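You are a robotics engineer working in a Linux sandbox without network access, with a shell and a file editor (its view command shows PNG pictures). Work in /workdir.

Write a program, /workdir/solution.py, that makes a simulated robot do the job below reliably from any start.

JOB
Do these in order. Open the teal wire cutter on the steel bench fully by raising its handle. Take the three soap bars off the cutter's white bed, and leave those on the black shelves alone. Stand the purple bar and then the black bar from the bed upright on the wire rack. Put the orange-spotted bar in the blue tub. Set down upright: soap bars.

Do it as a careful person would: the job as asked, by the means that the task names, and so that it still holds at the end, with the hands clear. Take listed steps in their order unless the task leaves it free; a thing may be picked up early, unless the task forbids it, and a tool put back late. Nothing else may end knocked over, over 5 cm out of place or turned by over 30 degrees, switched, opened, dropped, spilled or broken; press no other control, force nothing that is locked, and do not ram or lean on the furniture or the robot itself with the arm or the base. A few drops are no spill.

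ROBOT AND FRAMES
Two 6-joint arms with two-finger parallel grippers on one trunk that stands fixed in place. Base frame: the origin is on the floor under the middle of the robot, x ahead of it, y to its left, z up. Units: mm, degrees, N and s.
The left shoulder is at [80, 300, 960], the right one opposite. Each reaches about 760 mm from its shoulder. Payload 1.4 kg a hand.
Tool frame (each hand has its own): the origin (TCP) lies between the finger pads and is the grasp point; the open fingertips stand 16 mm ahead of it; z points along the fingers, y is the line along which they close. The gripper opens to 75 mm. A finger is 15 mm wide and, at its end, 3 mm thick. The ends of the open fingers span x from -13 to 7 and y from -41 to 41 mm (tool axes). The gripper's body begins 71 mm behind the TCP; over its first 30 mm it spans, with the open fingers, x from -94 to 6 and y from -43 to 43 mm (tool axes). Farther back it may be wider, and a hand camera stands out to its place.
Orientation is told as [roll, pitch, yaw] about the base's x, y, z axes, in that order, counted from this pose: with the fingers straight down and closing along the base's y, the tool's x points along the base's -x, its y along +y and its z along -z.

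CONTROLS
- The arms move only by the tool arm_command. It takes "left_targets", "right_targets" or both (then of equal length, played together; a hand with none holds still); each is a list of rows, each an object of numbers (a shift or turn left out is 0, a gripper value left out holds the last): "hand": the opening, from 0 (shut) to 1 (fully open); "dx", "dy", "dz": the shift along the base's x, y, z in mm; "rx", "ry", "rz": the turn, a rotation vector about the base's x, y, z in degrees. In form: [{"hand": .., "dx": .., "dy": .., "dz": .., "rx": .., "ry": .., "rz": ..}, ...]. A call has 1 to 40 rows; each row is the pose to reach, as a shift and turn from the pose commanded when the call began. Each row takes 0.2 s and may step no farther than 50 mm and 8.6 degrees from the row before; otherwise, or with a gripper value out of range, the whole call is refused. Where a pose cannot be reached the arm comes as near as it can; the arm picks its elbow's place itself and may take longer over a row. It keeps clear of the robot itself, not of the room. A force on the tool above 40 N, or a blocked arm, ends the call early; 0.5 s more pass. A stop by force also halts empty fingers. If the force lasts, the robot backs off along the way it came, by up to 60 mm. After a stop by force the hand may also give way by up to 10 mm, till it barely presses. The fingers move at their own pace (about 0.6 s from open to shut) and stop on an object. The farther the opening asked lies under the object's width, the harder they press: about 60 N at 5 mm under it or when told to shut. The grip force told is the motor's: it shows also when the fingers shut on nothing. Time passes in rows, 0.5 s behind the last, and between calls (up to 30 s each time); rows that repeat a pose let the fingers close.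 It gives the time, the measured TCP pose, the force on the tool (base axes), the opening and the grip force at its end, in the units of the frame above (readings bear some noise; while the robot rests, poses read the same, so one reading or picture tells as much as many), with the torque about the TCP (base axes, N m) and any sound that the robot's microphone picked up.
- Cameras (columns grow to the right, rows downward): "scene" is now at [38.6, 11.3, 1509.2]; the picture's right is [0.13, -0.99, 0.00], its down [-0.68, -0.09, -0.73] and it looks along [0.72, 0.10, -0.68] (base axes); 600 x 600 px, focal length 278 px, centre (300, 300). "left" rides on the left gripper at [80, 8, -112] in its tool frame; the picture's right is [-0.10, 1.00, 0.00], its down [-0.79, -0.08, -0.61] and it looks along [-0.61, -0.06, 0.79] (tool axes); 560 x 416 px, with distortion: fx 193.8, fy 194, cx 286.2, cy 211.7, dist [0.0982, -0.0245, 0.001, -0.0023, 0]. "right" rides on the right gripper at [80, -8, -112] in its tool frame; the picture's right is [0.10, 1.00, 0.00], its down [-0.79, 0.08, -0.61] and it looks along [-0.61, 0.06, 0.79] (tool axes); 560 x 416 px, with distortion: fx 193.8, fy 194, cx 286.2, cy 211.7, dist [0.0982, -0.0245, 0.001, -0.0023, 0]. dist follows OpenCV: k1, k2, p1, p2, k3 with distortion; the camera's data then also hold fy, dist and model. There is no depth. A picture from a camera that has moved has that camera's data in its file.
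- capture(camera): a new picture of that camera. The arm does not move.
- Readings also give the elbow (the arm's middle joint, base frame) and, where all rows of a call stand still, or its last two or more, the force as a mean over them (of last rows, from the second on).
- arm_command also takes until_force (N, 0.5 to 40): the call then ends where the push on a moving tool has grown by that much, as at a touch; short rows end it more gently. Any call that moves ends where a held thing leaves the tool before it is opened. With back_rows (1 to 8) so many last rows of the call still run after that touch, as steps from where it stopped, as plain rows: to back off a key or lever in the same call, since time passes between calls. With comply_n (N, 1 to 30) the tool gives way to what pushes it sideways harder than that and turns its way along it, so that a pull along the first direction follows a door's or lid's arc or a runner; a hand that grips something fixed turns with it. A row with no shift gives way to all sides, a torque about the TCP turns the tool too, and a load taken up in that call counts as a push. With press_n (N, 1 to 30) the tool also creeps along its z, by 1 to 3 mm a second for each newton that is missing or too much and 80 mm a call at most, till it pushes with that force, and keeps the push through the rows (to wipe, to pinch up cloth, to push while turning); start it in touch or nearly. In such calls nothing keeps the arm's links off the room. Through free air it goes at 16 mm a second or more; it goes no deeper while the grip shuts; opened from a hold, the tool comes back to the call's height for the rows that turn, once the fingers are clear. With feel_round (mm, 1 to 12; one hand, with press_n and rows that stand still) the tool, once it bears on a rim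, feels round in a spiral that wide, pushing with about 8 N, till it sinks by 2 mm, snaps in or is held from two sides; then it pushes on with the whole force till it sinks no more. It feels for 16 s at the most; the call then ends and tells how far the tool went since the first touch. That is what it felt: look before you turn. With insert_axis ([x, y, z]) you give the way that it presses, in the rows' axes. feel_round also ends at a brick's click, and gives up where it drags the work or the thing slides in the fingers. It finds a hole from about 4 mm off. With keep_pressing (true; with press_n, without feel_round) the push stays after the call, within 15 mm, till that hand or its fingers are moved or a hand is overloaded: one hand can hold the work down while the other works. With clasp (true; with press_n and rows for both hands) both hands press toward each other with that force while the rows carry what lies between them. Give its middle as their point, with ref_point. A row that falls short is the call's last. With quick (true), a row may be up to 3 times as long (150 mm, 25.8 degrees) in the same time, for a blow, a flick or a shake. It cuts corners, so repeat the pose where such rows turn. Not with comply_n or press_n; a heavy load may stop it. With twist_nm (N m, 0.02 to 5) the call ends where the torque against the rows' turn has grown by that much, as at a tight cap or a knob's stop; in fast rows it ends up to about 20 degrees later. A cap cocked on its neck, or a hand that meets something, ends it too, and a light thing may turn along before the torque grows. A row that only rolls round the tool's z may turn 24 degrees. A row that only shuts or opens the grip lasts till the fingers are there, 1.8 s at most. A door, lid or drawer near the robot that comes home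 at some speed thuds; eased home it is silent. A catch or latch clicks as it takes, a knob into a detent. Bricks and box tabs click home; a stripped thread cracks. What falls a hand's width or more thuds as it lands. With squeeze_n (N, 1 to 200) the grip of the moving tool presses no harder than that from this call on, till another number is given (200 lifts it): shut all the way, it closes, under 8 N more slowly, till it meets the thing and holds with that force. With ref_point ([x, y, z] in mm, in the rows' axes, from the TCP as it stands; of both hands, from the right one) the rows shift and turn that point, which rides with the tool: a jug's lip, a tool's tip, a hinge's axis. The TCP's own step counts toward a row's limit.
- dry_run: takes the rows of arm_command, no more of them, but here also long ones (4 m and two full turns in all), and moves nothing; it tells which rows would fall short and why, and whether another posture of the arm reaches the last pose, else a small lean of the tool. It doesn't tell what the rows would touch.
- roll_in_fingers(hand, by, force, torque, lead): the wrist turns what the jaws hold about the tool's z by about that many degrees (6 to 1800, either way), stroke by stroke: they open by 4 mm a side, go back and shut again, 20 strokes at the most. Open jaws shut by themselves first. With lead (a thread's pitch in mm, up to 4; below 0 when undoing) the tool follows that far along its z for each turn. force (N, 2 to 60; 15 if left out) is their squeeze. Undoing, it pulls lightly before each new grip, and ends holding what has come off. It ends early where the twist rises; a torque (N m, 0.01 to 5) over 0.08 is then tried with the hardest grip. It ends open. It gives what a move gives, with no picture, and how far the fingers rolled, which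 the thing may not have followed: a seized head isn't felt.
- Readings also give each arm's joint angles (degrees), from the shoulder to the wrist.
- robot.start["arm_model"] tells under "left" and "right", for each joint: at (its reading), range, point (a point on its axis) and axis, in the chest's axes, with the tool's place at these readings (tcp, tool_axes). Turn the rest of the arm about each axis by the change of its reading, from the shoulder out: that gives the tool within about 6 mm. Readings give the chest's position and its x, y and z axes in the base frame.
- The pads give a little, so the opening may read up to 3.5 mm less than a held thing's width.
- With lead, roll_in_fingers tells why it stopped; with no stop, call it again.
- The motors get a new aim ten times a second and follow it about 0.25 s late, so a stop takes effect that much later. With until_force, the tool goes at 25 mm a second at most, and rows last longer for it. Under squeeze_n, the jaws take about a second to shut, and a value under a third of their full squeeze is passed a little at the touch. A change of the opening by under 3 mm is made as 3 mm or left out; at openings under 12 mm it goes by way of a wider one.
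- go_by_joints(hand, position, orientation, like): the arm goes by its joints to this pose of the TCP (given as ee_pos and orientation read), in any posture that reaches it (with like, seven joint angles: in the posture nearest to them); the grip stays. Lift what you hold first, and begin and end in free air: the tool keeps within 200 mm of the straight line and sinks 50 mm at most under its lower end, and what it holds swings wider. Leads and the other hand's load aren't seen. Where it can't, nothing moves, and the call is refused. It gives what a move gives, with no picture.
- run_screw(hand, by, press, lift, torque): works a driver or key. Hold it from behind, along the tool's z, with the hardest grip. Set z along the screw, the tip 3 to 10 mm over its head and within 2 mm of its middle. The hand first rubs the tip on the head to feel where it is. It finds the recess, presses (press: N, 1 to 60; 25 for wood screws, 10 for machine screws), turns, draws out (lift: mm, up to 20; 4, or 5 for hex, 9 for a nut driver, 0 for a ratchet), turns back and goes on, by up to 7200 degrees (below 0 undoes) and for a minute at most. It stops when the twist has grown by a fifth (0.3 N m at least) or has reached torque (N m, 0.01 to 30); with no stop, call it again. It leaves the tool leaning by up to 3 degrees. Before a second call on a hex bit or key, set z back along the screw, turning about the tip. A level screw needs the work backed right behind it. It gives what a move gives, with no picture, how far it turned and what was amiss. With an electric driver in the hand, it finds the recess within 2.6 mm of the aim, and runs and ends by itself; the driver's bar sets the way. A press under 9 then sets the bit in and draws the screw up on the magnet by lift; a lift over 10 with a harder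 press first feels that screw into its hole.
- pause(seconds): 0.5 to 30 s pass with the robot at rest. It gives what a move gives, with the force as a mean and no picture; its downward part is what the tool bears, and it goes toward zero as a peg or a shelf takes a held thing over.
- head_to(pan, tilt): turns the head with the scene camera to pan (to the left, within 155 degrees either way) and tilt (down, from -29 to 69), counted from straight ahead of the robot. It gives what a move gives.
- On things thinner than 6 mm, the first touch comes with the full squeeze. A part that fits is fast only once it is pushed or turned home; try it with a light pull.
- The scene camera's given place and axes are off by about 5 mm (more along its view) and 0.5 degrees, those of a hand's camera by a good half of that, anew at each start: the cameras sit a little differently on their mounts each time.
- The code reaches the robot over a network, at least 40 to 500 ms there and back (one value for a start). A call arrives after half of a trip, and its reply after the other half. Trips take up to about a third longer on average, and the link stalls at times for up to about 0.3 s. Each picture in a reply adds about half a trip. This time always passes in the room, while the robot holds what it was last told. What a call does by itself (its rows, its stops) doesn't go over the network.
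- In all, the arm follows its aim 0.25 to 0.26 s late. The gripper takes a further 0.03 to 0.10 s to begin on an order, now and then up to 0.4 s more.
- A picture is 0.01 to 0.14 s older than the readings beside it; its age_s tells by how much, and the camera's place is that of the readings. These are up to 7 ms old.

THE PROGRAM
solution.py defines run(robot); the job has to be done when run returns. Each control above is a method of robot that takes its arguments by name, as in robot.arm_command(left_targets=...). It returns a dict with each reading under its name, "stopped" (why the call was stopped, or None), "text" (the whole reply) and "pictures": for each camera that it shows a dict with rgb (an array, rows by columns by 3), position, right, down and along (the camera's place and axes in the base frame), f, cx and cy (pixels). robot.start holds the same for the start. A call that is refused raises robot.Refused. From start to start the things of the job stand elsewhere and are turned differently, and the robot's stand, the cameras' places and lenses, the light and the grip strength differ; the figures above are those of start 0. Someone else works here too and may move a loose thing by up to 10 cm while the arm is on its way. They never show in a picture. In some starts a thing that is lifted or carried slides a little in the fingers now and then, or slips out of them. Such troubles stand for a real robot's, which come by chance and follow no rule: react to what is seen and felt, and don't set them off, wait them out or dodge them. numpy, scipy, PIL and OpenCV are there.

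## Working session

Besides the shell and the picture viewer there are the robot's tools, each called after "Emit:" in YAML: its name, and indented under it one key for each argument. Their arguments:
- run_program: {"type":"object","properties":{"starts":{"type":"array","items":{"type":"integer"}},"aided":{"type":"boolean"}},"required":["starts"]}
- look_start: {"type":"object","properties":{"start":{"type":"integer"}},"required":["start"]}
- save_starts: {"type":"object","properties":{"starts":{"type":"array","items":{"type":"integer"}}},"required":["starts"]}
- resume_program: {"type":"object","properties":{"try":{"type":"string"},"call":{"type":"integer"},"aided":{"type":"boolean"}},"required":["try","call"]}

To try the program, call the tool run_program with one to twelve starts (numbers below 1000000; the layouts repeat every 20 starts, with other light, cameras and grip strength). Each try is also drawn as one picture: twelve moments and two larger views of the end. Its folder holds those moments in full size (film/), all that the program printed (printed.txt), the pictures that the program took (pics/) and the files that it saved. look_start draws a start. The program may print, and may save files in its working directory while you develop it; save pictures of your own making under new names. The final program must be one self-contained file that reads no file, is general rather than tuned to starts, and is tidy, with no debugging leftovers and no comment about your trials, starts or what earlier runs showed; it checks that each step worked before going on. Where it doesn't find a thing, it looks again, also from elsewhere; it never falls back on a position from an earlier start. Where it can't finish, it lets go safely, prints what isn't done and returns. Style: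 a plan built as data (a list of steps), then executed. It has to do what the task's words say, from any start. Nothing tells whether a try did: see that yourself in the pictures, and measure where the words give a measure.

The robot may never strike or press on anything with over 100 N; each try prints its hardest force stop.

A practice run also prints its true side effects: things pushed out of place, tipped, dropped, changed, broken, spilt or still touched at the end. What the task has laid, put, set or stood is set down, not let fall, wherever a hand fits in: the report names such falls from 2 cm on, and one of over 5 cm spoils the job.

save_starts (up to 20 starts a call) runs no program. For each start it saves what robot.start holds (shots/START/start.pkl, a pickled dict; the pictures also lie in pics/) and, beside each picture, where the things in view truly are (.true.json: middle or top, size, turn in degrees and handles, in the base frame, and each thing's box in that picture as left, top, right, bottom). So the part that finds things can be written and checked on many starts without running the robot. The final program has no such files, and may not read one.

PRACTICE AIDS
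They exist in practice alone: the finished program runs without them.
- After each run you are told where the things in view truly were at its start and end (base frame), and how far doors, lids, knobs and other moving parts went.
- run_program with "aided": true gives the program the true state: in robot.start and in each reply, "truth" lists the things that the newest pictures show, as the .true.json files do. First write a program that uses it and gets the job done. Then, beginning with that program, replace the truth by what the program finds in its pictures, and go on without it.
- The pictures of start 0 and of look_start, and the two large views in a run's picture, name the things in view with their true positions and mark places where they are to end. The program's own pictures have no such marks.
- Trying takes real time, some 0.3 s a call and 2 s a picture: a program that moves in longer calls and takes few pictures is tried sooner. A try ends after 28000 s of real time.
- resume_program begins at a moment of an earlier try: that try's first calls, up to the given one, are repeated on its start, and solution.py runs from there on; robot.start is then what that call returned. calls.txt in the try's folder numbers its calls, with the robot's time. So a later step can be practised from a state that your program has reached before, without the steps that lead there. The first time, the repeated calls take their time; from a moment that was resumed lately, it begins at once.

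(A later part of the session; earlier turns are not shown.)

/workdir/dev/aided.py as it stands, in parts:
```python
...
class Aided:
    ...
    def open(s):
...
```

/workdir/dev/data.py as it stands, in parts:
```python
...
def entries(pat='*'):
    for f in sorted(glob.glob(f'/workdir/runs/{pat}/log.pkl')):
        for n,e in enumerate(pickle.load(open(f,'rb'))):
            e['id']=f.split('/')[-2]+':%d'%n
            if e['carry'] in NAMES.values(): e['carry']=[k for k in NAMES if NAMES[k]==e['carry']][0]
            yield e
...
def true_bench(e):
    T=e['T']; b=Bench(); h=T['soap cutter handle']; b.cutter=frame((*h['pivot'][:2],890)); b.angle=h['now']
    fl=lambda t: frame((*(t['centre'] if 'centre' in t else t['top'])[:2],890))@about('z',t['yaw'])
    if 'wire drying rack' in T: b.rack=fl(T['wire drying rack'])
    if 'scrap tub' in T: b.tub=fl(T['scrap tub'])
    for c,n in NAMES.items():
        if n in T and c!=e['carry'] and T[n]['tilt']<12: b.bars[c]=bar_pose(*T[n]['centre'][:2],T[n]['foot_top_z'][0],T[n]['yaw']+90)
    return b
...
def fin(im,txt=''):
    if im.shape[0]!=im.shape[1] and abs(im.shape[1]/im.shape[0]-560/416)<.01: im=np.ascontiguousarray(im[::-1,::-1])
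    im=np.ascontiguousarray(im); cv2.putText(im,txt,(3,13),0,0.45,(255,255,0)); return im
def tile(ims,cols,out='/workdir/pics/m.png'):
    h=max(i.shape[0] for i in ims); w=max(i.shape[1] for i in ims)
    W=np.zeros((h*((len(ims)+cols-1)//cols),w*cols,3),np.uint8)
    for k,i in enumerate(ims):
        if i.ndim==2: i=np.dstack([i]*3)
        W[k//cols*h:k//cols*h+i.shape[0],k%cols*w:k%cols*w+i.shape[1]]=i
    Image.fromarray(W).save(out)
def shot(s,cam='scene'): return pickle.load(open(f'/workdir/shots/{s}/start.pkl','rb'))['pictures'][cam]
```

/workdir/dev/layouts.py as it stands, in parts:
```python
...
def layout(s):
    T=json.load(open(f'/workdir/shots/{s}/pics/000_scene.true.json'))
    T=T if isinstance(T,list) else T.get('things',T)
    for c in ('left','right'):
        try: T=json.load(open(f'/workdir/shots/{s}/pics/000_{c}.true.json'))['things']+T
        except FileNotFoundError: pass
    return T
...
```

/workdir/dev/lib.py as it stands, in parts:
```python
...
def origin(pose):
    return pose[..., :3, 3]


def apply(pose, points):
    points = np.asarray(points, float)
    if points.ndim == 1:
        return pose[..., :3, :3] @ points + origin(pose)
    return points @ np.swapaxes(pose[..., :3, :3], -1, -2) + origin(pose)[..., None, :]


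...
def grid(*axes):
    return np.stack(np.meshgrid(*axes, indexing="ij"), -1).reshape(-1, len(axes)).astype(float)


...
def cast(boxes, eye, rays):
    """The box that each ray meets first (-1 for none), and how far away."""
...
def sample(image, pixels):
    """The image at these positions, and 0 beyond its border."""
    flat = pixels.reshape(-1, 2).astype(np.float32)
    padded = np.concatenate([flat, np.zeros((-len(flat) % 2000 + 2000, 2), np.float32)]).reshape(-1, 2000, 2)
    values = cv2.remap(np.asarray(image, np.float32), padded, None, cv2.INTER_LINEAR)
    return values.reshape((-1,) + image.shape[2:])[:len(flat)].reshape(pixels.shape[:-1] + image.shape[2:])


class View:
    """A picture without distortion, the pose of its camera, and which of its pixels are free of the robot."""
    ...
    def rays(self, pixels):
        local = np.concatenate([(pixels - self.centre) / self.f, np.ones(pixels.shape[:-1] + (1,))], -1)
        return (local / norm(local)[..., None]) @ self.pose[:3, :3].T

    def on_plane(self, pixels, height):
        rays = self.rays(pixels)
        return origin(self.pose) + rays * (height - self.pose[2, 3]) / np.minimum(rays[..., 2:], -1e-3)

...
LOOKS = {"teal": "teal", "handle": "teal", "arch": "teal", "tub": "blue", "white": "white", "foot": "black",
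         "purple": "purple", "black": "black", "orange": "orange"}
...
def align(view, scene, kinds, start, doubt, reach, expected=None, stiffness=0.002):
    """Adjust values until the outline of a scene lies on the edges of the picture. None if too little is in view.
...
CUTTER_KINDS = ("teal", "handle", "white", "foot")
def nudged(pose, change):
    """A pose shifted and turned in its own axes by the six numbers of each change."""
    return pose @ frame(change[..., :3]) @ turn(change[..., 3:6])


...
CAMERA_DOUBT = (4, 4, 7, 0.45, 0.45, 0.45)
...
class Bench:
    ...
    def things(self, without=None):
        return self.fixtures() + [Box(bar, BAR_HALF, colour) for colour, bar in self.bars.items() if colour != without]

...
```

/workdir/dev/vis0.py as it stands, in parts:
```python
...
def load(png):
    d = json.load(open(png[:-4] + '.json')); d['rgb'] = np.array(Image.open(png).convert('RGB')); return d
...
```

Emit:
run_program:
  starts: [22,23,24,26]
  aided: true

```text
start 22: the program ran to its end; ended at 173 s after 101 calls; force stops 0; side effects: none; picture: runs/010_start22/film.png
truly, at the start (base frame, mm): soap cutter handle middle [734.0, -50.0, 1054.0], turned to 50.0 degrees (shut 0.0, open 74.0); lavender soap bar middle [655.0, -206.0, 965.0], turned 88.0 degrees; charcoal soap bar middle [655.0, -94.0, 965.0], turned 92.0 degrees; orange-spotted soap bar middle [655.0, 50.0, 965.0], turned 90.0 degrees; scrap tub middle [550.0, 260.0, 930.0], turned 90.0 degrees; wire drying rack middle [566.0, -427.0, 901.0], turned -78.0 degrees; wire soap cutter middle [624.0, -50.0, 922.0], turned 90.0 degrees
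truly, at the end (base frame, mm): soap cutter handle middle [809.0, -50.0, 1039.0], turned to 86.0 degrees (shut 0.0, open 74.0); lavender soap bar middle [572.0, -496.0, 953.0], turned 102.0 degrees; charcoal soap bar middle [554.0, -399.0, 953.0], turned 102.0 degrees; orange-spotted soap bar middle [546.0, 271.0, 936.0], turned 150.0 degrees; scrap tub middle [542.0, 258.0, 930.0], turned 89.0 degrees
truly, parts that move: soap cutter handle turns from 0 (shut) to 74 (open) degrees: 50 at the start, 50 to 86 on the way, 86 at the end; second wire peg turns from 0 (shut) to 360 (open) degrees: -0 at the start, -0 to -0 on the way, 0 at the end; first wire peg turns from 0 (shut) to 360 (open) degrees: 0 at the start, -0.1 to 0 on the way, -0.1 at the end; third wire peg turns from 0 (shut) to 360 (open) degrees: -0 at the start, -0 to -0 on the way, -0 at the end; fourth wire peg turns from 0 (shut) to 360 (open) degrees: -0 at the start, -0 to -0 on the way, -0 at the end; fifth wire peg turns from 0 (shut) to 360 (open) degrees: 0 at the start, 0 to 0 on the way, 0 at the end; seventh wire peg turns from 0 (shut) to 360 (open) degrees: -0 at the start, -0 to -0 on the way, -0 at the end; eighth wire peg turns from 0 (shut) to 360 (open) degrees: -0 at the start, -0 to -0 on the way, -0 at the end
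    hat [1. 0. 3.] w49.9 a50.0 | hpinch [1. 0. 3.] w20.7 a50.0 | hend [0. 0. 0.] w16.6 a79.1
angle 86.0
purple bar: from the bed to the rack with the right hand
    li 10,-3,6 t1 f81 l-6 | li 3,-2,6 t0 f89 l-2 | pr 10,-8,-0 t1 f76 l0 | ne 10,-9,0 t0 f39 l1 | do 9,-9,-0 t0 f22 l2
   off purple [ -6. -10.   0.] 0
black bar: from the bed to the rack with the right hand
    li 16,-3,6 t1 f82 l1 | li 10,-1,8 t1 f81 l-4 | pr 9,-9,-0 t1 f76 l0 | ne 9,-9,0 t1 f38 l-0 | do 9,-11,0 t1 f22 l3
   off black [ -4. -11.   0.] 0
[[-29.0, 30.0, 6.0], [21.0, 24.0, 6.0], [-26.0, -18.0, 6.0], [3.0, -30.0, 6.0]]
orange bar: from the bed to the tub with the left hand
    li 19,3,10 t1 f85 l1 | li 13,-1,12 t1 f85 l-3 | pr 17,2,12 t2 f108 l-0 | ne 16,1,12 t2 f18 l2 | do 16,-0,12 t2 f4 l7
   off orange [-4.  1.  0.] 0

start 23: the program ran to its end; ended at 259 s after 139 calls; force stops 0; side effects: none; picture: runs/010_start23/film.png
truly, at the start (base frame, mm): soap cutter handle middle [784.0, -200.0, 1054.0], turned to 50.0 degrees (shut 0.0, open 74.0); lavender soap bar middle [705.0, -356.0, 965.0], turned 88.0 degrees; wire drying rack top [608.0, -516.0, 912.0], turned -5.0 degrees; charcoal soap bar middle [705.0, -244.0, 965.0], turned 92.0 degrees; orange-spotted soap bar middle [705.0, -100.0, 965.0], turned 90.0 degrees; scrap tub middle [600.0, 110.0, 930.0], turned 90.0 degrees; soap crumb middle [482.0, 44.0, 891.0], turned 170.0 degrees; wire drying rack middle [608.0, -516.0, 901.0], turned -5.0 degrees; wire soap cutter middle [674.0, -200.0, 922.0], turned 90.0 degrees; rubber stamp middle [630.0, 590.0, 926.0], turned 90.0 degrees; soap box flap middle [695.0, 598.0, 1007.0], turned to 135.0 degrees (shut 0.0, open 135.0)
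truly, at the end (base frame, mm): soap cutter handle middle [859.0, -200.0, 1039.0], turned to 86.0 degrees (shut 0.0, open 74.0); lavender soap bar middle [548.0, -515.0, 953.0], turned 10.0 degrees; wire drying rack top [608.0, -516.0, 912.0], turned -5.0 degrees; charcoal soap bar middle [670.0, -522.0, 953.0], turned 40.0 degrees; orange-spotted soap bar middle [571.0, 113.0, 936.0], turned 130.0 degrees; scrap tub middle [562.0, 93.0, 930.0], turned 98.0 degrees
truly, parts that move: soap cutter handle turns from 0 (shut) to 74 (open) degrees: 50 at the start, 50 to 86 on the way, 86 at the end; soap box flap turns from 0 (shut) to 135 (open) degrees: 135 at the start, 135 to 135 on the way, 135 at the end; sixth wire peg turns from 0 (shut) to 360 (open) degrees: 0 at the start, 0 to 0 on the way, 0 at the end; fifth wire peg turns from 0 (shut) to 360 (open) degrees: 0 at the start, 0 to 0 on the way, 0 at the end; seventh wire peg turns from 0 (shut) to 360 (open) degrees: -0 at the start, -0 to -0 on the way, -0 at the end; fourth wire peg turns from 0 (shut) to 360 (open) degrees: -0 at the start, -0 to -0 on the way, -0 at the end; eighth wire peg turns from 0 (shut) to 360 (open) degrees: -0 at the start, -0 to -0 on the way, -0 at the end; third wire peg turns from 0 (shut) to 360 (open) degrees: -0 at the start, -0 to -0 on the way, -0 at the end
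    hat [ 0. -0.  1.] w50.0 a50.0 | hpinch [ 0. -0. -2.] w20.5 a50.0 | hend [ 1. -0. -2.] w18.8 a68.4
    hend [  4.  -2. -16.] w11.5 a75.6
angle 86.0
purple bar: from the bed to the rack with the right hand
    lo 72,1,35 t0 f33 l0
stand the purple bar on the rack: the purple bar slipped from the fingers
purple bar: from the bed to the rack with the right hand
    lo 71,2,33 t0 f33 l0
stand the purple bar on the rack: the purple bar slipped from the fingers
purple bar: from the bed to the rack with the right hand
    li 14,2,8 t0 f85 l3 | li 10,1,9 t1 f82 l-3 | pr 11,-4,11 t1 f68 l0 | ne 11,-3,11 t0 f29 l-2 | do 10,-3,11 t2 f22 l8
   off purple [-0. -4.  0.] 0
black bar: from the bed to the rack with the right hand
    li 13,4,10 t0 f78 l-4 | li 9,2,10 t0 f86 l1 | pr 15,1,9 t1 f67 l1 | ne 16,1,10 t1 f32 l4 | do 15,1,8 t2 f22 l12
[[3.0, -30.0, 6.0], [-26.0, -18.0, 6.0], [21.0, 24.0, 6.0], [-29.0, 30.0, 6.0]]
orange bar: from the bed to the tub with the right hand
   MOVED scrap tub [600.0, 110.0, 930.0] [562.0, 93.0, 930.0] 98.0 0 after 57
    li 19,1,9 t1 f82 l-1 | li 17,2,11 t1 f82 l-3 | pr 20,3,12 t1 f114 l2 | ne 20,4,11 t1 f17 l4 | do 18,5,11 t2 f4 l9
   off orange [-39.  -7.   0.] 0

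start 24: the program ran to its end; ended at 163 s after 103 calls; force stops 0; side effects: none; picture: runs/010_start24/film.png
truly, at the start (base frame, mm): soap cutter handle middle [734.0, 50.0, 1054.0], turned to 50.0 degrees (shut 0.0, open 74.0); lavender soap bar middle [655.0, -106.0, 965.0], turned 88.0 degrees; wire drying rack top [522.0, -299.0, 912.0], turned -90.0 degrees; charcoal soap bar middle [655.0, 6.0, 965.0], turned 92.0 degrees; orange-spotted soap bar middle [655.0, 150.0, 965.0], turned 90.0 degrees; scrap tub middle [550.0, 360.0, 930.0], turned 90.0 degrees; wire drying rack middle [522.0, -299.0, 901.0], turned -90.0 degrees; sponge middle [650.0, -530.0, 906.0]; wire soap cutter middle [624.0, 50.0, 922.0], turned 90.0 degrees
truly, at the end (base frame, mm): soap cutter handle middle [809.0, 50.0, 1039.0], turned to 86.0 degrees (shut 0.0, open 74.0); lavender soap bar middle [525.0, -368.0, 953.0], turned 90.0 degrees; wire drying rack top [522.0, -299.0, 912.0], turned -90.0 degrees; charcoal soap bar middle [530.0, -284.0, 953.0], turned 89.0 degrees; orange-spotted soap bar middle [555.0, 365.0, 936.0], turned 151.0 degrees; scrap tub middle [550.0, 360.0, 930.0], turned 90.0 degrees
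truly, parts that move: soap cutter handle turns from 0 (shut) to 74 (open) degrees: 50 at the start, 50 to 86 on the way, 86 at the end; tenth wire peg turns from 0 (shut) to 360 (open) degrees: -0 at the start, -0 to -0 on the way, -0 at the end; ninth wire peg turns from 0 (shut) to 360 (open) degrees: 0 at the start, 0 to 0 on the way, 0 at the end; eleventh wire peg turns from 0 (shut) to 360 (open) degrees: -0 at the start, -0 to -0 on the way, 0 at the end; eighth wire peg turns from 0 (shut) to 360 (open) degrees: -0 at the start, -0 to -0 on the way, -0 at the end; seventh wire peg turns from 0 (shut) to 360 (open) degrees: -0 at the start, -0 to -0 on the way, -0 at the end; second wire peg turns from 0 (shut) to 360 (open) degrees: -0 at the start, -0 to -0 on the way, -0 at the end; third wire peg turns from 0 (shut) to 360 (open) degrees: -0 at the start, -0 to -0 on the way, -0 at the end
    hat [-0. -1. -0.] w50.0 a50.0 | hpinch [0. 0. 1.] w20.5 a50.0 | hend [-1. -1.  3.] w16.3 a81.3
angle 86.0
purple bar: from the bed to the rack with the right hand
    li 13,-5,9 t0 f85 l3 | li 8,-3,11 t1 f82 l-3 | pr 4,-7,6 t0 f76 l0 | ne 4,-8,7 t0 f39 l-1 | do 3,-8,7 t1 f22 l1
   off purple [ 3. -9.  0.] 0
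black bar: from the bed to the rack with the right hand
    li 12,-4,4 t0 f84 l-0 | li 9,-1,7 t0 f81 l-5 | pr 2,-3,2 t1 f81 l1 | ne 2,-5,3 t0 f41 l-2 | do 2,-5,4 t1 f22 l-2 | do 2,-5,4 t3 f21 l12
   off black [ 8. -5.  0.] 0
[[21.0, 24.0, 6.0], [-29.0, 30.0, 6.0], [-26.0, -18.0, 6.0], [3.0, -30.0, 6.0]]
orange bar: from the bed to the tub with the left hand
    li 14,2,8 t1 f84 l3 | li 12,1,8 t1 f80 l-4 | pr 17,-2,6 t2 f107 l1 | ne 16,-3,5 t2 f9 l-3 | do 16,-4,5 t1 f4 l10
   off orange [ 5. -5.  0.] 0

start 26: the program ran to its end; ended at 202 s after 99 calls; force stops 0; side effects: none; picture: runs/010_start26/film.png
truly, at the start (base frame, mm): soap cutter handle middle [634.0, 150.0, 1054.0], turned to 50.0 degrees (shut 0.0, open 74.0); lavender soap bar middle [590.0, -14.0, 965.0], turned 88.0 degrees; wire drying rack top [508.0, -237.0, 912.0], turned -145.0 degrees; charcoal soap bar middle [555.0, 106.0, 965.0], turned 92.0 degrees; orange-spotted soap bar middle [555.0, 250.0, 965.0], turned 90.0 degrees; scrap tub middle [450.0, 460.0, 930.0], turned 90.0 degrees; alcohol spray bottle trigger middle [430.0, -559.0, 1070.0], turned to -0.0 degrees (shut 0.0, open 20.0); eleventh wire peg middle [528.0, 298.0, 1104.0], turned to -0.0 degrees (shut 0.0, open 360.0); ninth wire peg middle [528.0, 241.0, 1104.0], turned to 0.0 degrees (shut 0.0, open 360.0); alcohol spray bottle middle [430.0, -590.0, 1002.0], turned -90.0 degrees; seventh wire peg middle [528.0, 184.0, 1104.0], turned to -0.0 degrees (shut 0.0, open 360.0); sixth wire peg middle [528.0, 155.0, 1104.0], turned to 0.0 degrees (shut 0.0, open 360.0); fifth wire peg middle [528.0, 127.0, 1104.0], turned to 0.0 degrees (shut 0.0, open 360.0); fourth wire peg middle [528.0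, 98.0, 1104.0], turned to -0.0 degrees (shut 0.0, open 360.0); wire soap cutter middle [524.0, 150.0, 922.0], turned 90.0 degrees; third wire peg middle [528.0, 70.0, 1104.0], turned to -0.0 degrees (shut 0.0, open 360.0)
truly, at the end (base frame, mm): soap cutter handle middle [709.0, 150.0, 1039.0], turned to 86.0 degrees (shut 0.0, open 74.0); lavender soap bar middle [560.0, -201.0, 953.0], turned 50.0 degrees; wire drying rack top [508.0, -237.0, 912.0], turned -145.0 degrees; charcoal soap bar middle [471.0, -267.0, 953.0], turned 35.0 degrees; orange-spotted soap bar middle [454.0, 464.0, 936.0], turned 151.0 degrees; scrap tub middle [450.0, 460.0, 930.0], turned 90.0 degrees; alcohol spray bottle trigger middle [430.0, -559.0, 1070.0], turned to -0.0 degrees (shut 0.0, open 20.0); alcohol spray bottle middle [430.0, -590.0, 1002.0], turned -90.0 degrees; soap crumb middle [426.0, 481.0, 896.0], turned -73.0 degrees; soap crumb middle [480.0, 463.0, 896.0], turned -33.0 degrees
truly, parts that move: soap cutter handle turns from 0 (shut) to 74 (open) degrees: 50 at the start, 49.9 to 86 on the way, 86 at the end; alcohol spray bottle trigger turns from 0 (shut) to 20 (open) degrees: -0 at the start, -0 to -0 on the way, -0 at the end; eleventh wire peg turns from 0 (shut) to 360 (open) degrees: -0 at the start, -0 to -0 on the way, -0 at the end; ninth wire peg turns from 0 (shut) to 360 (open) degrees: 0 at the start, 0 to 0 on the way, 0 at the end; seventh wire peg turns from 0 (shut) to 360 (open) degrees: -0 at the start, -0 to -0 on the way, -0 at the end; sixth wire peg turns from 0 (shut) to 360 (open) degrees: 0 at the start, 0 to 0 on the way, 0 at the end; fifth wire peg turns from 0 (shut) to 360 (open) degrees: 0 at the start, 0 to 0 on the way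, 0 at the end; fourth wire peg turns from 0 (shut) to 360 (open) degrees: -0 at the start, -0 to -0 on the way, -0 at the end
    hat [-1. -0. -2.] w50.0 a50.0 | hpinch [-1. -1. -0.] w18.9 a49.9 | hend [-2. -2. -4.] w19.6 a82.5
angle 86.0
purple bar: from the bed to the rack with the right hand
    li 13,-3,10 t1 f77 l-4 | li 13,-4,11 t0 f82 l1 | pr 12,-0,8 t0 f71 l0 | ne 11,0,9 t0 f31 l-3 | do 10,2,8 t1 f22 l7
   off purple [3. 2. 0.] 0
black bar: from the bed to the rack with the left hand
    li 17,0,6 t1 f80 l1 | li 17,3,7 t1 f79 l0 | pr 19,13,3 t1 f67 l1 | ne 19,13,3 t1 f22 l-5 | do 18,14,3 t2 f21 l14
   off black [12.  4.  0.] 0
[[21.0, 24.0, 6.0], [-26.0, -18.0, 6.0], [3.0, -30.0, 6.0], [-29.0, 30.0, 6.0]]
orange bar: from the bed to the tub with the left hand
    li 5,1,10 t0 f88 l0 | li 6,2,11 t0 f85 l-1 | pr 10,-6,9 t1 f110 l-0 | ne 9,-5,8 t1 f16 l-1 | do 9,-7,7 t1 f4 l5
   off orange [ 4. -6.  0.] 0
```

```bash
cd /workdir && OMP_NUM_THREADS=1 python3 - <<'E'
import sys; sys.path.insert(0,'dev')
from data import *
ims=[]
L=list(entries('010_start23'))
print([(n,e['tag']) for n,e in enumerate(L)])
for n in (8,9,10,15,16,22,54,55,57):
    e=L[n]; v=View(e['pic'])
    ims.append(fin(np.clip(v.rgb,0,255).astype(np.uint8),e['id']+' '+e['tag']))
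    print(n,e['tag'],e['reading']['right_grip_width'],e['reading']['stopped'],e['reading']['right_ee_pos'],e['reading']['right_orientation'],e['T']['lavender soap bar']['centre'])
tile(ims,3)
E
grep -n -i "left the\|slip" runs/010_start23/calls.txt | head; sed -n 25,36p runs/010_start23/calls.txt | cut -c1-200
```

```text
[(0, 'parked'), (1, 'handle'), (2, 'handle'), (3, 'hat'), (4, 'hpinch'), (5, 'hend'), (6, 'after'), (7, 'parked'), (8, 'handle'), (9, 'handle'), (10, 'hend'), (11, 'after'), (12, 'parked'), (13, 'pre'), (14, 'pre'), (15, 'at'), (16, 'lost'), (17, 'lost'), (18, 'parked'), (19, 'pre'), (20, 'pre'), (21, 'at'), (22, 'lost'), (23, 'lost'), (24, 'parked'), (25, 'pre'), (26, 'pre'), (27, 'at'), (28, 'lift'), (29, 'lift'), (30, 'preplace'), (31, 'preplace'), (32, 'near'), (33, 'down'), (34, 'after'), (35, 'parked'), (36, 'pre'), (37, 'pre'), (38, 'at'), (39, 'lift'), (40, 'lift'), (41, 'preplace'), (42, 'preplace'), (43, 'near'), (44, 'down'), (45, 'after'), (46, 'parked'), (47, 'tub'), (48, 'pre'), (49, 'pre'), (50, 'at'), (51, 'lift'), (52, 'lift'), (53, 'preplace'), (54, 'preplace'), (55, 'near'), (56, 'down'), (57, 'after'), (58, 'parked')]
8 handle 11.5 None [704.4, -268.9, 1175.1] [89.1, -2.9, -97.2] [705.0, -355.0, 965.0]
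9 handle 11.5 None [734.1, -269.9, 1172.6] [88.7, -3.0, -97.3] [705.0, -355.0, 965.0]
10 hend 11.5 None [792.4, -276.3, 1156.9] [86.1, -3.8, -97.7] [705.0, -355.0, 965.0]
15 at 75.0 None [698.7, -358.7, 967.7] [-0.2, -57.6, 1.7] [705.0, -355.0, 965.0]
16 lost 0.0 stopped in row 6 (right hand): the held thing left the tool; the commanded pose is now the measured one [703.4, -359.4, 1035.5] [-0.7, -60.0, 2.0] [703.0, -354.0, 965.0]
22 lost 0.0 stopped in row 6 (right hand): the held thing left the tool; the commanded pose is now the measured one [704.4, -354.5, 1033.9] [-1.6, -60.2, 2.6] [703.0, -351.0, 965.0]
54 preplace 27.2 None [611.5, 113.3, 1056.6] [-3.1, -68.8, 36.6] [548.0, -515.0, 953.0]
55 near 27.2 None [615.5, 115.4, 959.3] [-3.4, -68.9, 37.4] [548.0, -515.0, 953.0]
57 after 52.2 None [534.2, 69.3, 971.9] [-3.3, -67.8, 36.8] [548.0, -515.0, 953.0]
25 50.9 s capture
26 53.1 s arm_command
27 53.4 s capture
28 56.4 s arm_command
29 56.8 s capture
30 58.9 s arm_command
31 59.2 s capture
32 65.1 s arm_command
33 66.8 s arm_command
34 67.1 s capture
35 73.4 s arm_command
36 73.7 s capture
```

View /workdir/pics/m.png

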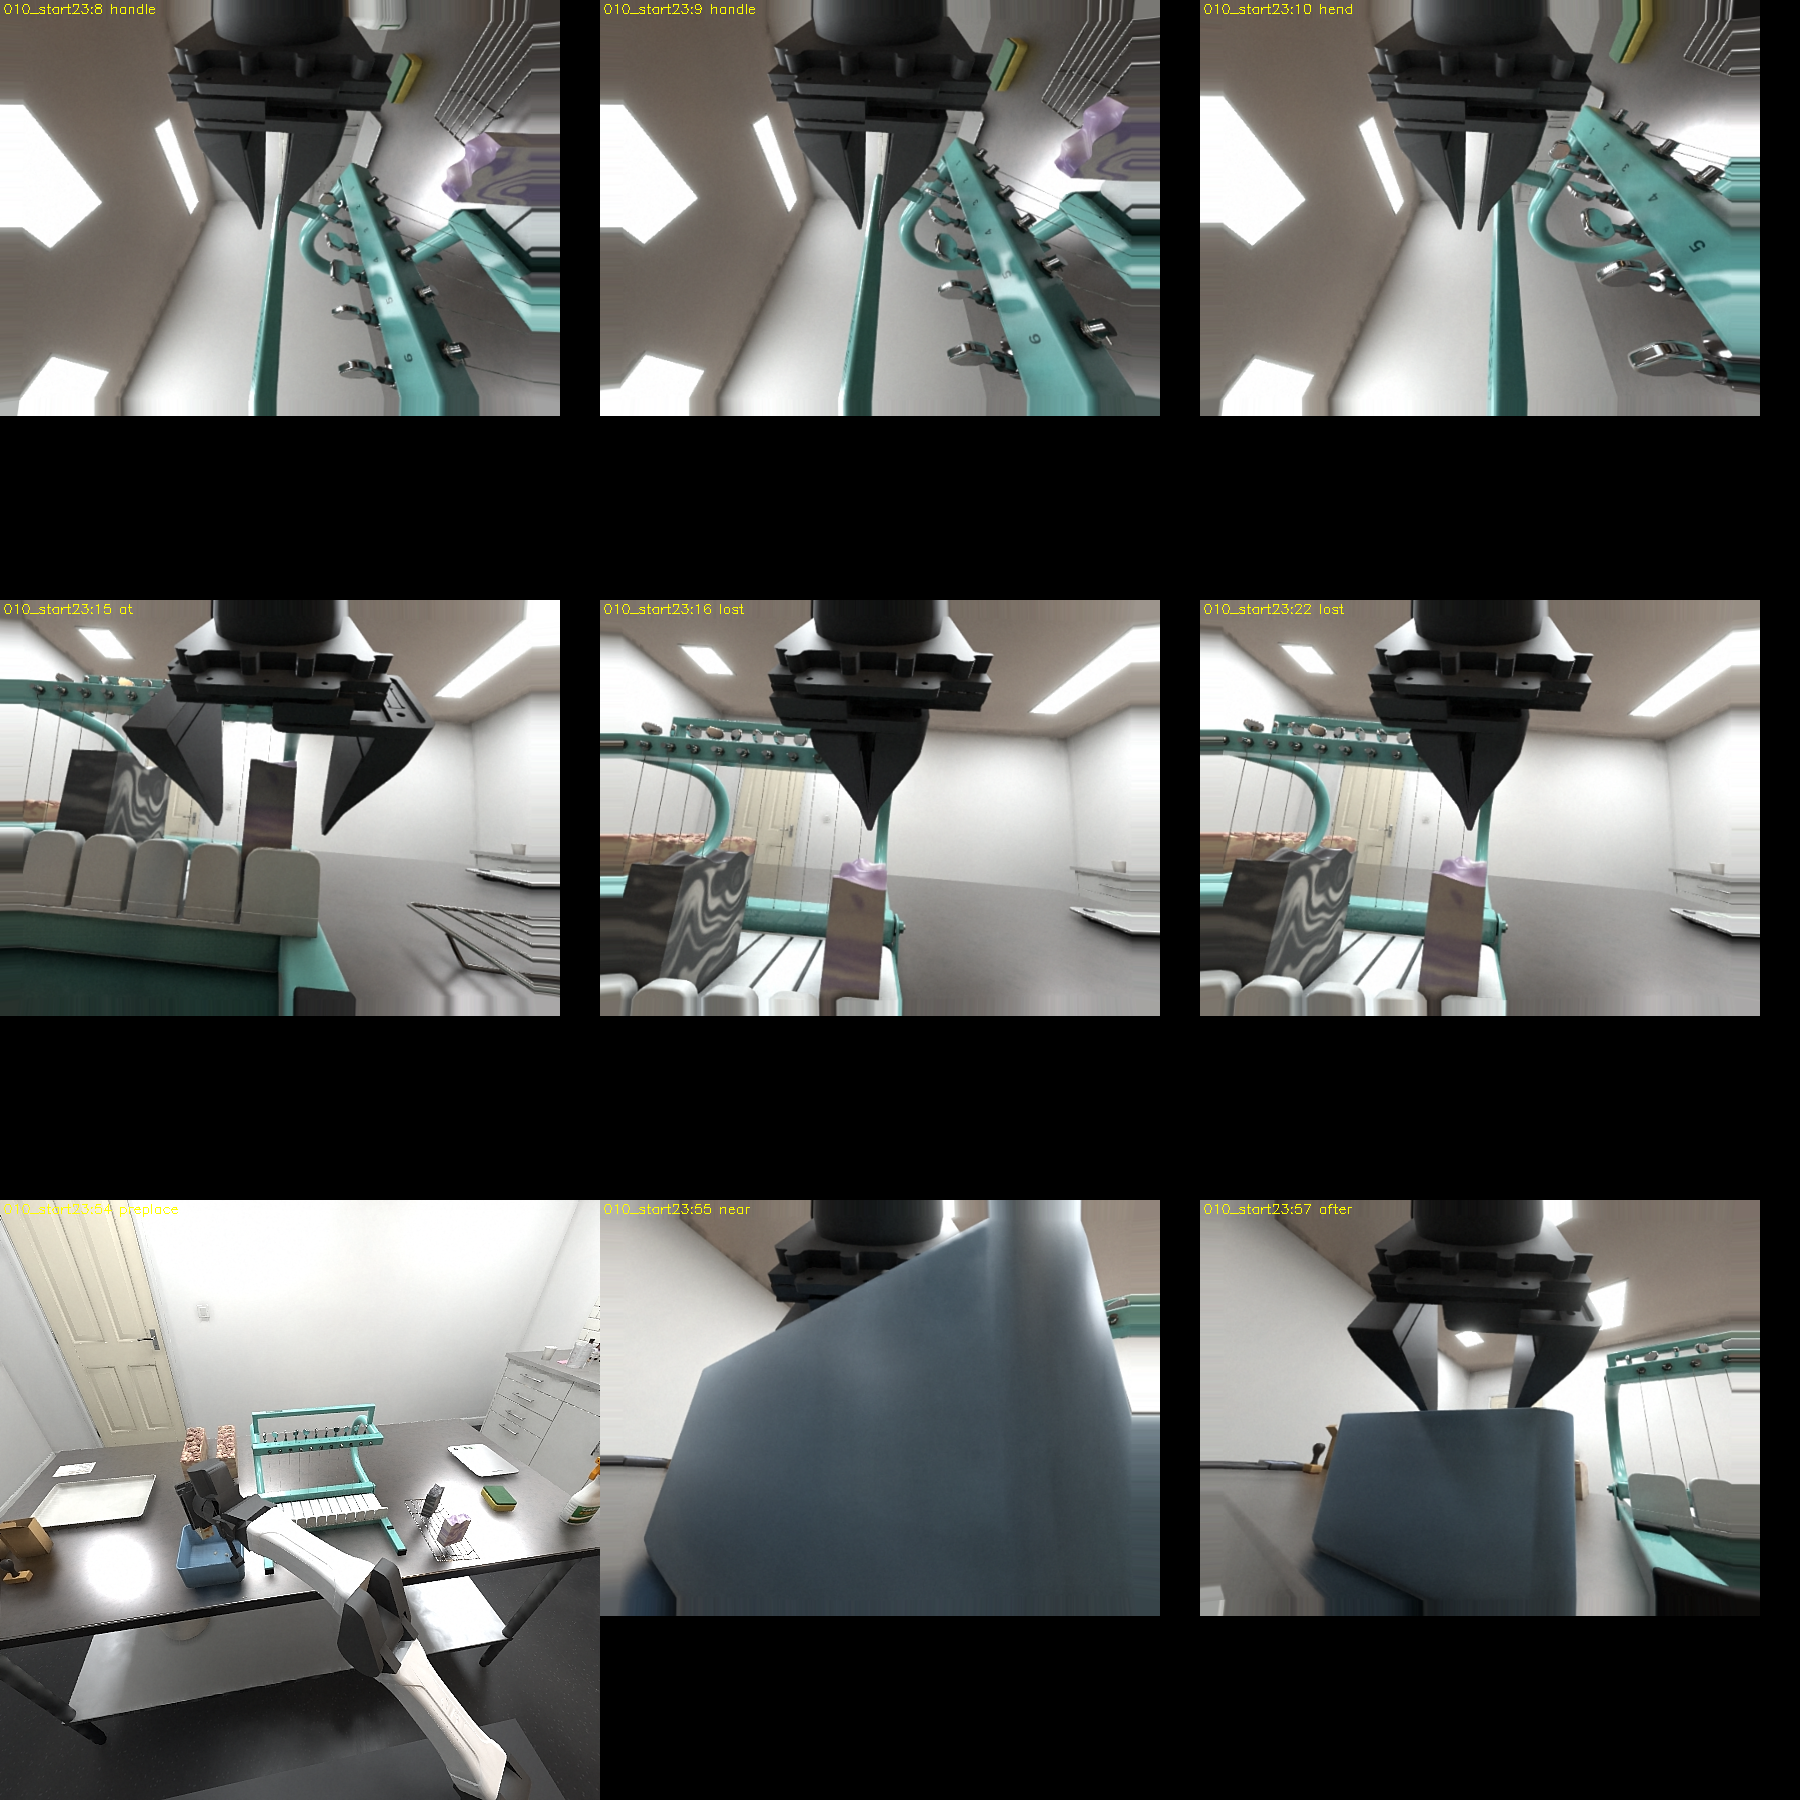

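```bash
cd /workdir/dev && cat layouts.py && cat > w2.py <<'E'
from data import *
from layouts import layout
import os
def scene_set():
    """(id, view, bench, told) with the camera fitted to the true cutter"""
    f='/workdir/dev/scenes.pkl'; S=pickle.load(open(f,'rb')) if os.path.exists(f) else {}
    E=[e for e in entries('0*') if e['cam']=='scene' and e['tag']=='parked']
    for s in range(20):
        T={}
        for t in layout(s):
            if 'centre' in t or t['name'] not in T: T[t['name']]=t
        E.append(dict(id='shot%d:0'%s,pic=shot(s),T=T,carry=None))
    out=[]
    for e in E:
        v=View(e['pic']); b=true_bench(e); run=e['id'].split(':')[0]
        if run not in S:
            boxes=b.things(); S[run]=align(v,lambda x:(nudged(v.told,x),boxes),CUTTER_KINDS,np.zeros(6),CAMERA_DOUBT,10).values
        v.pose=nudged(v.told,S[run]); out.append((e['id'],v,b))
    pickle.dump(S,open(f,'wb')); return out
if __name__=='__main__':
    S=scene_set(); print(len(S))
    H={k:[] for k in('purple','orange','black','tub','teal','white','none')}
    for id,v,b in S:
        boxes=[x for x in b.things() if x.kind in LOOKS]
        px=grid(np.arange(60,540,1),np.arange(200,420,1)); P=v.on_plane(px,900); L=apply(np.linalg.inv(b.cutter),P)
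        px=px[(L[:,0]>-335)&(L[:,0]<60)&(L[:,1]>-520)&(L[:,1]<450)]
        k=np.array([x.kind for x in boxes]+['none'])[cast([x._replace(half=x.half) for x in boxes],origin(v.pose),v.rays(px))[0]]
        F=sample(np.dstack([v.red,v.blue,v.light]),px); w=np.median(F[k=='white'],0); n=np.median(F[k=='none'],0)
        if id.endswith(':0') and 'shot' in id: print(id,'white',(w*100).round(),'bench',(n*100).round(),*[(np.median(F[k==c],0)*100).round() for c in('purple','orange','black')])
        for c in H: H[c].append(F[k==c]-[0,0,w[2]])
    ims=[]
    for c in H:
        F=np.concatenate(H[c]); h=np.histogram2d(-F[:,1],F[:,0],200,[[-.8,.8],[-.8,.8]])[0]; im=(np.log1p(h)/np.log1p(h.max())*255).astype(np.uint8); im[100]=im[:,100]=90; im[::25,::25]=255
        ims.append(fin(np.dstack([cv2.resize(im,None,fx=2,fy=2)]*3),c))
    tile(ims,4)
E
OMP_NUM_THREADS=1 python3 w2.py
```

```text
import json,pickle,numpy as np
def layout(s):
    T=json.load(open(f'/workdir/shots/{s}/pics/000_scene.true.json'))
    T=T if isinstance(T,list) else T.get('things',T)
    for c in ('left','right'):
        try: T=json.load(open(f'/workdir/shots/{s}/pics/000_{c}.true.json'))['things']+T
        except FileNotFoundError: pass
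    return T
def start(s): return pickle.load(open(f'/workdir/shots/{s}/start.pkl','rb'))Traceback (most recent call last):
  File "/workdir/dev/w2.py", line 21, in <module>
    S=scene_set(); print(len(S))
  File "/workdir/dev/w2.py", line 7, in scene_set
    E=[e for e in entries('0*') if e['cam']=='scene' and e['tag']=='parked']
                  ~~~~~~~^^^^^^
  File "/workdir/dev/data.py", line 10, in entries
    if e['carry'] in NAMES.values(): e['carry']=[k for k in NAMES if NAMES[k]==e['carry']][0]
       ~^^^^^^^^^
KeyError: 'carry'
```

View /workdir/pics/m.png

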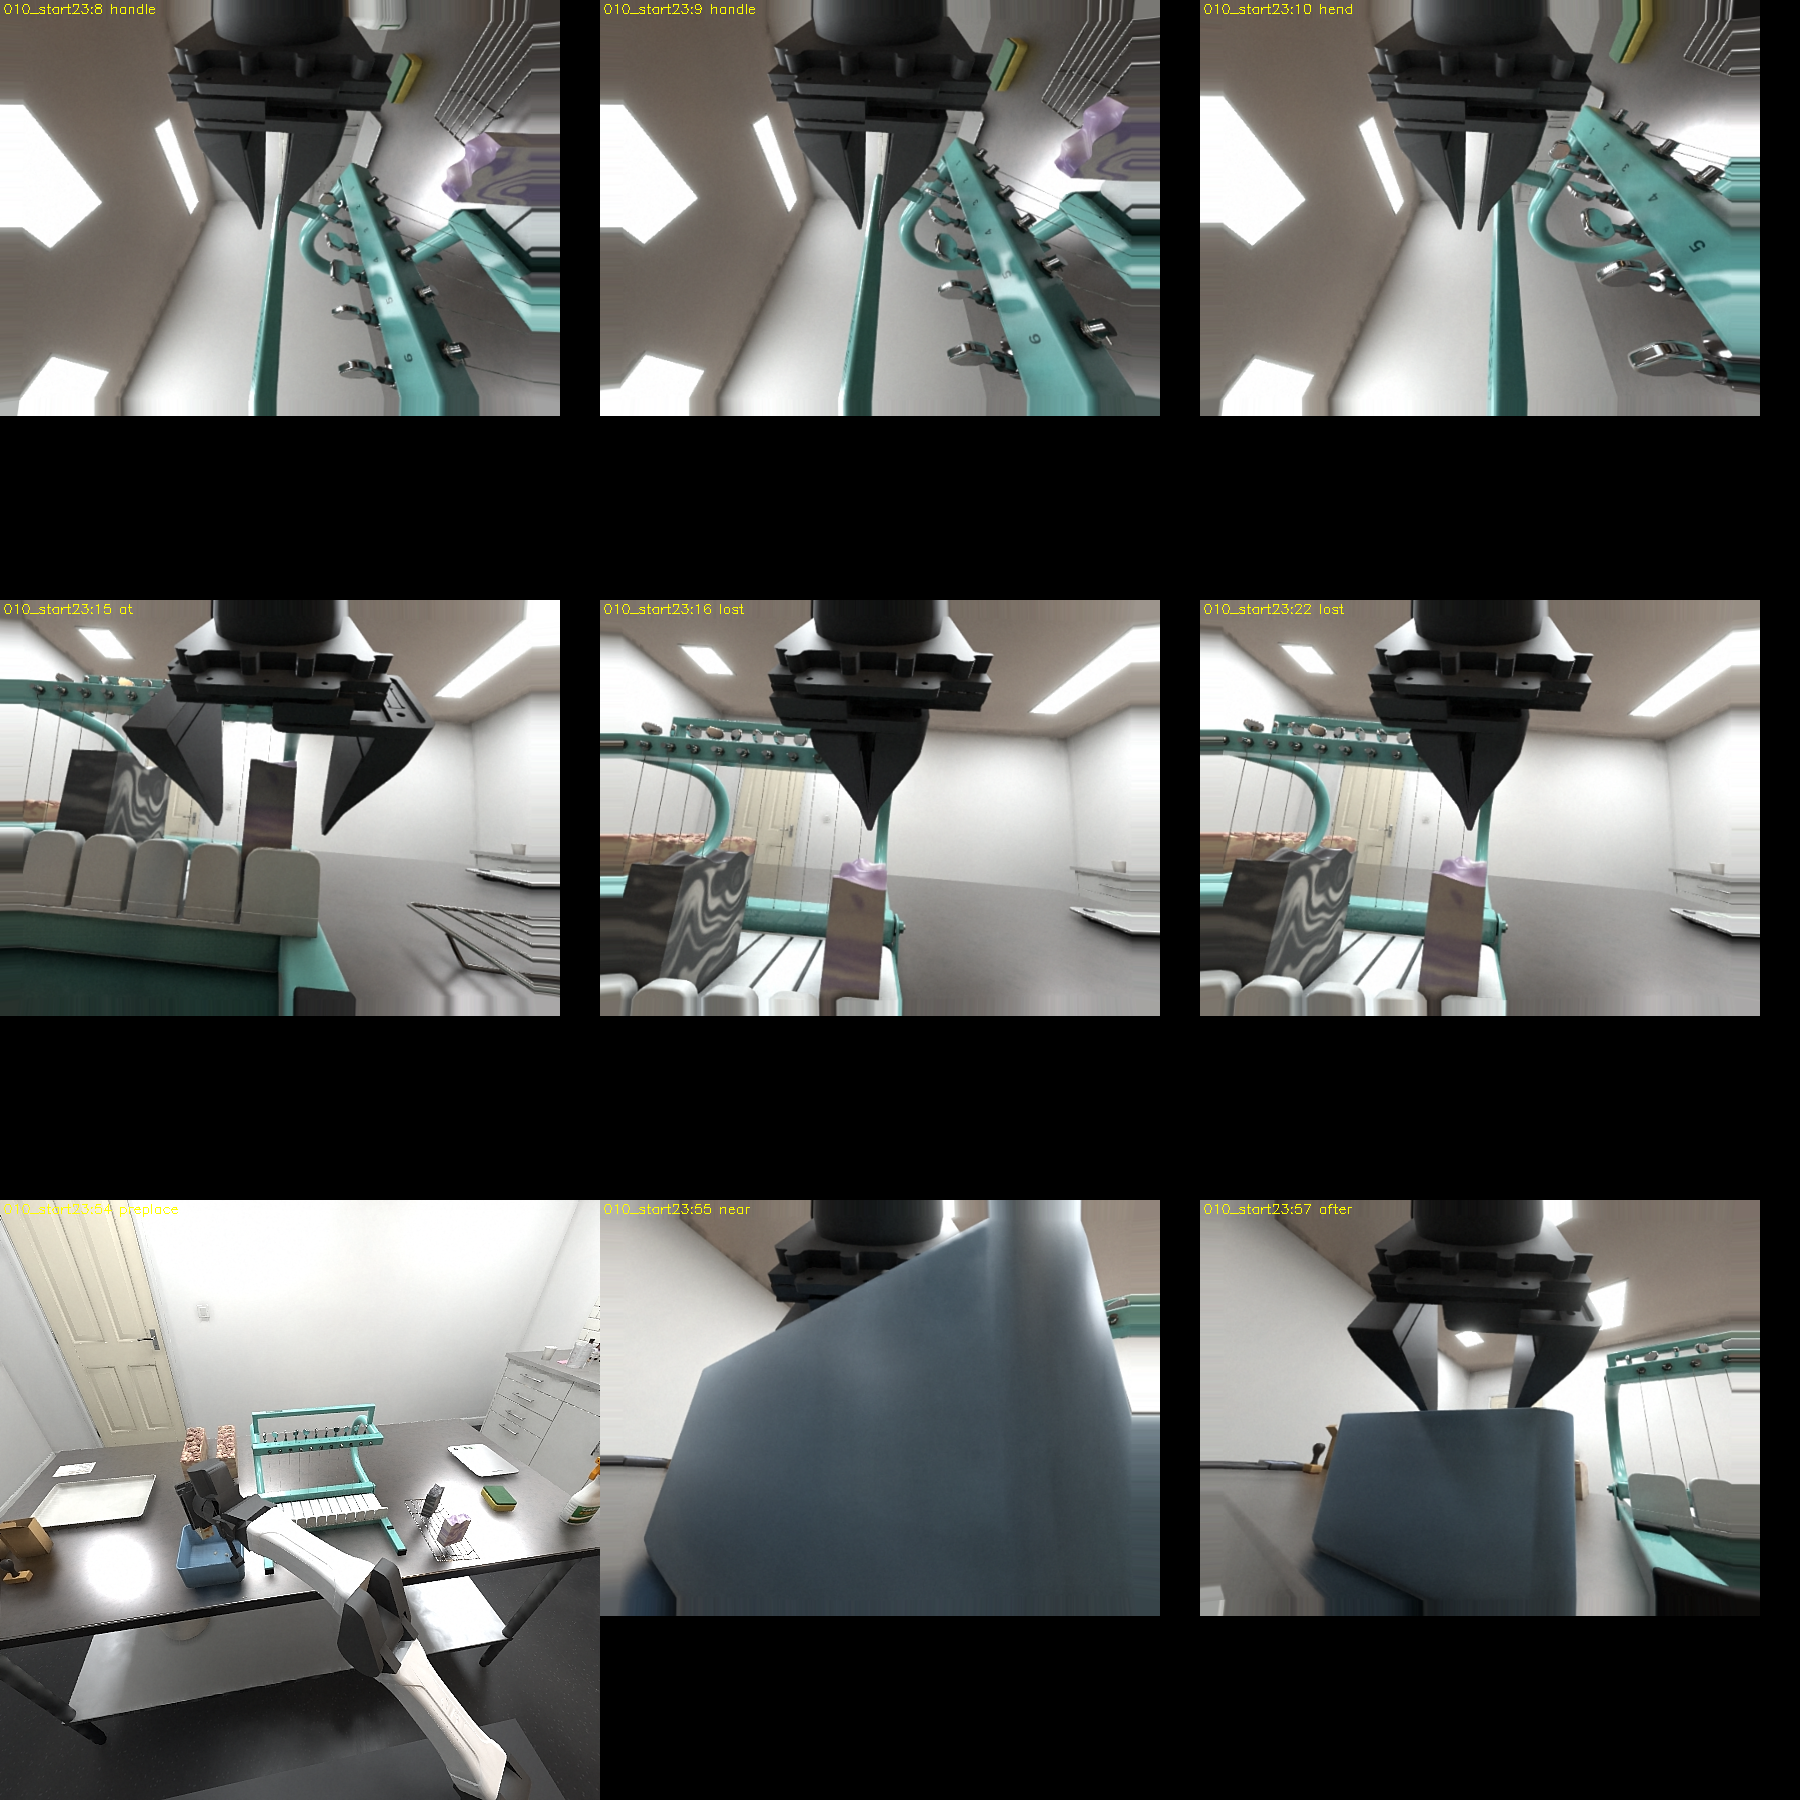

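```bash
cd /workdir/dev && for d in ../runs/008* ../runs/009*; do ls $d/log.pkl 2>/dev/null; done; mv ../runs/008_start23/log.pkl ../runs/008_start23/log_cal.pkl; mv ../runs/008_start40/log.pkl ../runs/008_start40/log_cal.pkl; OMP_NUM_THREADS=1 python3 w2.py
```

```text
../runs/009_start22/log.pkl
../runs/009_start23/log.pkl
../runs/009_start26/log.pklmv: cannot stat '../runs/008_start23/log.pkl': No such file or directory
mv: cannot stat '../runs/008_start40/log.pkl': No such file or directory
Traceback (most recent call last):
  File "/workdir/dev/w2.py", line 21, in <module>
    S=scene_set(); print(len(S))
  File "/workdir/dev/w2.py", line 7, in scene_set
    E=[e for e in entries('0*') if e['cam']=='scene' and e['tag']=='parked']
                  ~~~~~~~^^^^^^
  File "/workdir/dev/data.py", line 10, in entries
    if e['carry'] in NAMES.values(): e['carry']=[k for k in NAMES if NAMES[k]==e['carry']][0]
       ~^^^^^^^^^
KeyError: 'carry'
```

```bash
cd /workdir/dev && ls ../runs/*/log.pkl | tr '\n' ' '; for d in ../runs/00[234]*; do [ -f $d/log.pkl ] && mv $d/log.pkl $d/log_old.pkl; done; OMP_NUM_THREADS=1 python3 w2.py
```

```text
../runs/003_start9/log.pkl ../runs/004_start9/log.pkl ../runs/005_start0/log.pkl ../runs/006_start1/log.pkl ../runs/006_start6/log.pkl ../runs/006_start7/log.pkl ../runs/007_start20/log.pkl ../runs/007_start23/log.pkl ../runs/007_start27/log.pkl ../runs/009_start22/log.pkl ../runs/009_start23/log.pkl ../runs/009_start26/log.pkl ../runs/010_start22/log.pkl ../runs/010_start23/log.pkl ../runs/010_start24/log.pkl ../runs/010_start26/log.pkl 98
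shot0:0 white [ -4.   2. 530.] bench [  1.   1. 497.] [  7.   3. 485.] [  7. -15. 525.] [  0.   2. 458.]
shot1:0 white [ -1.   1. 470.] bench [  1.   1. 504.] [  6.   5. 509.] [nan nan nan] [ -2.   0. 464.]
shot2:0 white [ -3.   0. 519.] bench [  0.   0. 499.] [  7.   3. 502.] [  7. -16. 509.] [ -3.   1. 459.]
shot3:0 white [ -4.   2. 494.] bench [ -1.   1. 495.] [  5.   5. 490.] [  6. -15. 499.] [ -4.   1. 450.]
shot4:0 white [ -3.   1. 510.] bench [  1.   1. 479.] [  7.   6. 493.] [  8. -16. 506.] [ -1.   2. 431.]
shot5:0 white [ -3.   1. 519.] bench [ -0.   1. 489.] [  6.   6. 505.] [  7. -16. 515.] [ -1.   1. 448.]
shot6:0 white [ -3.   1. 507.] bench [  0.   1. 488.] [  7.   1. 463.] [  8. -17. 499.] [ -1.   2. 440.]
shot7:0 white [ -4.   2. 510.] bench [  1.   0. 491.] [  7.   5. 499.] [  7. -16. 511.] [ -1.   1. 458.]
shot8:0 white [ -4.   2. 502.] bench [  0.   1. 479.] [  6.   6. 492.] [  8. -17. 495.] [ -3.   2. 448.]
shot9:0 white [ -3.   2. 517.] bench [  0.   1. 482.] [  6.   8. 495.] [  7. -15. 512.] [ -1.   2. 447.]
shot10:0 white [ -3.   2. 518.] bench [  1.   1. 481.] [  7.   7. 490.] [  8. -16. 505.] [ -1.   1. 444.]
shot11:0 white [ -3.   1. 516.] bench [  0.   1. 494.] [  7.   5. 486.] [  8. -16. 504.] [ -2.   2. 447.]
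shot12:0 white [ -2.   2. 524.] bench [  0.   1. 492.] [  6.   7. 509.] [  7. -16. 522.] [ -0.   2. 438.]
shot13:0 white [ -3.   1. 510.] bench [  0.   1. 485.] [  7.   7. 487.] [  8. -16. 497.] [ -1.   1. 444.]
shot14:0 white [ -3.   2. 523.] bench [ -0.   1. 503.] [  5.   7. 499.] [  7. -15. 514.] [ -1.   2. 452.]
shot15:0 white [ -3.   1. 530.] bench [ -0.   1. 495.] [  5.   7. 506.] [  6. -15. 524.] [ -1.   2. 466.]
shot16:0 white [ -2.   0. 519.] bench [  1.   0. 498.] [  8.   6. 495.] [  8. -18. 508.] [ -1.   0. 453.]
shot17:0 white [ -3.   1. 508.] bench [  1.   1. 479.] [  8.   5. 491.] [  8. -16. 517.] [  0.   2. 422.]
shot18:0 white [ -3.   1. 511.] bench [ -0.   1. 503.] [  5.   5. 485.] [  8. -17. 499.] [ -2.   1. 435.]
shot19:0 white [ -3.   0. 507.] bench [  1.   0. 476.] [  6.   6. 494.] [  8. -17. 503.] [ -0.   1. 431.]
numpy/_core/fromnumeric.py:3860: RuntimeWarning: Mean of empty slice.
  return _methods._mean(a, axis=axis, dtype=dtype,
numpy/_core/_methods.py:136: RuntimeWarning: invalid value encountered in divide
  ret = um.true_divide(
```

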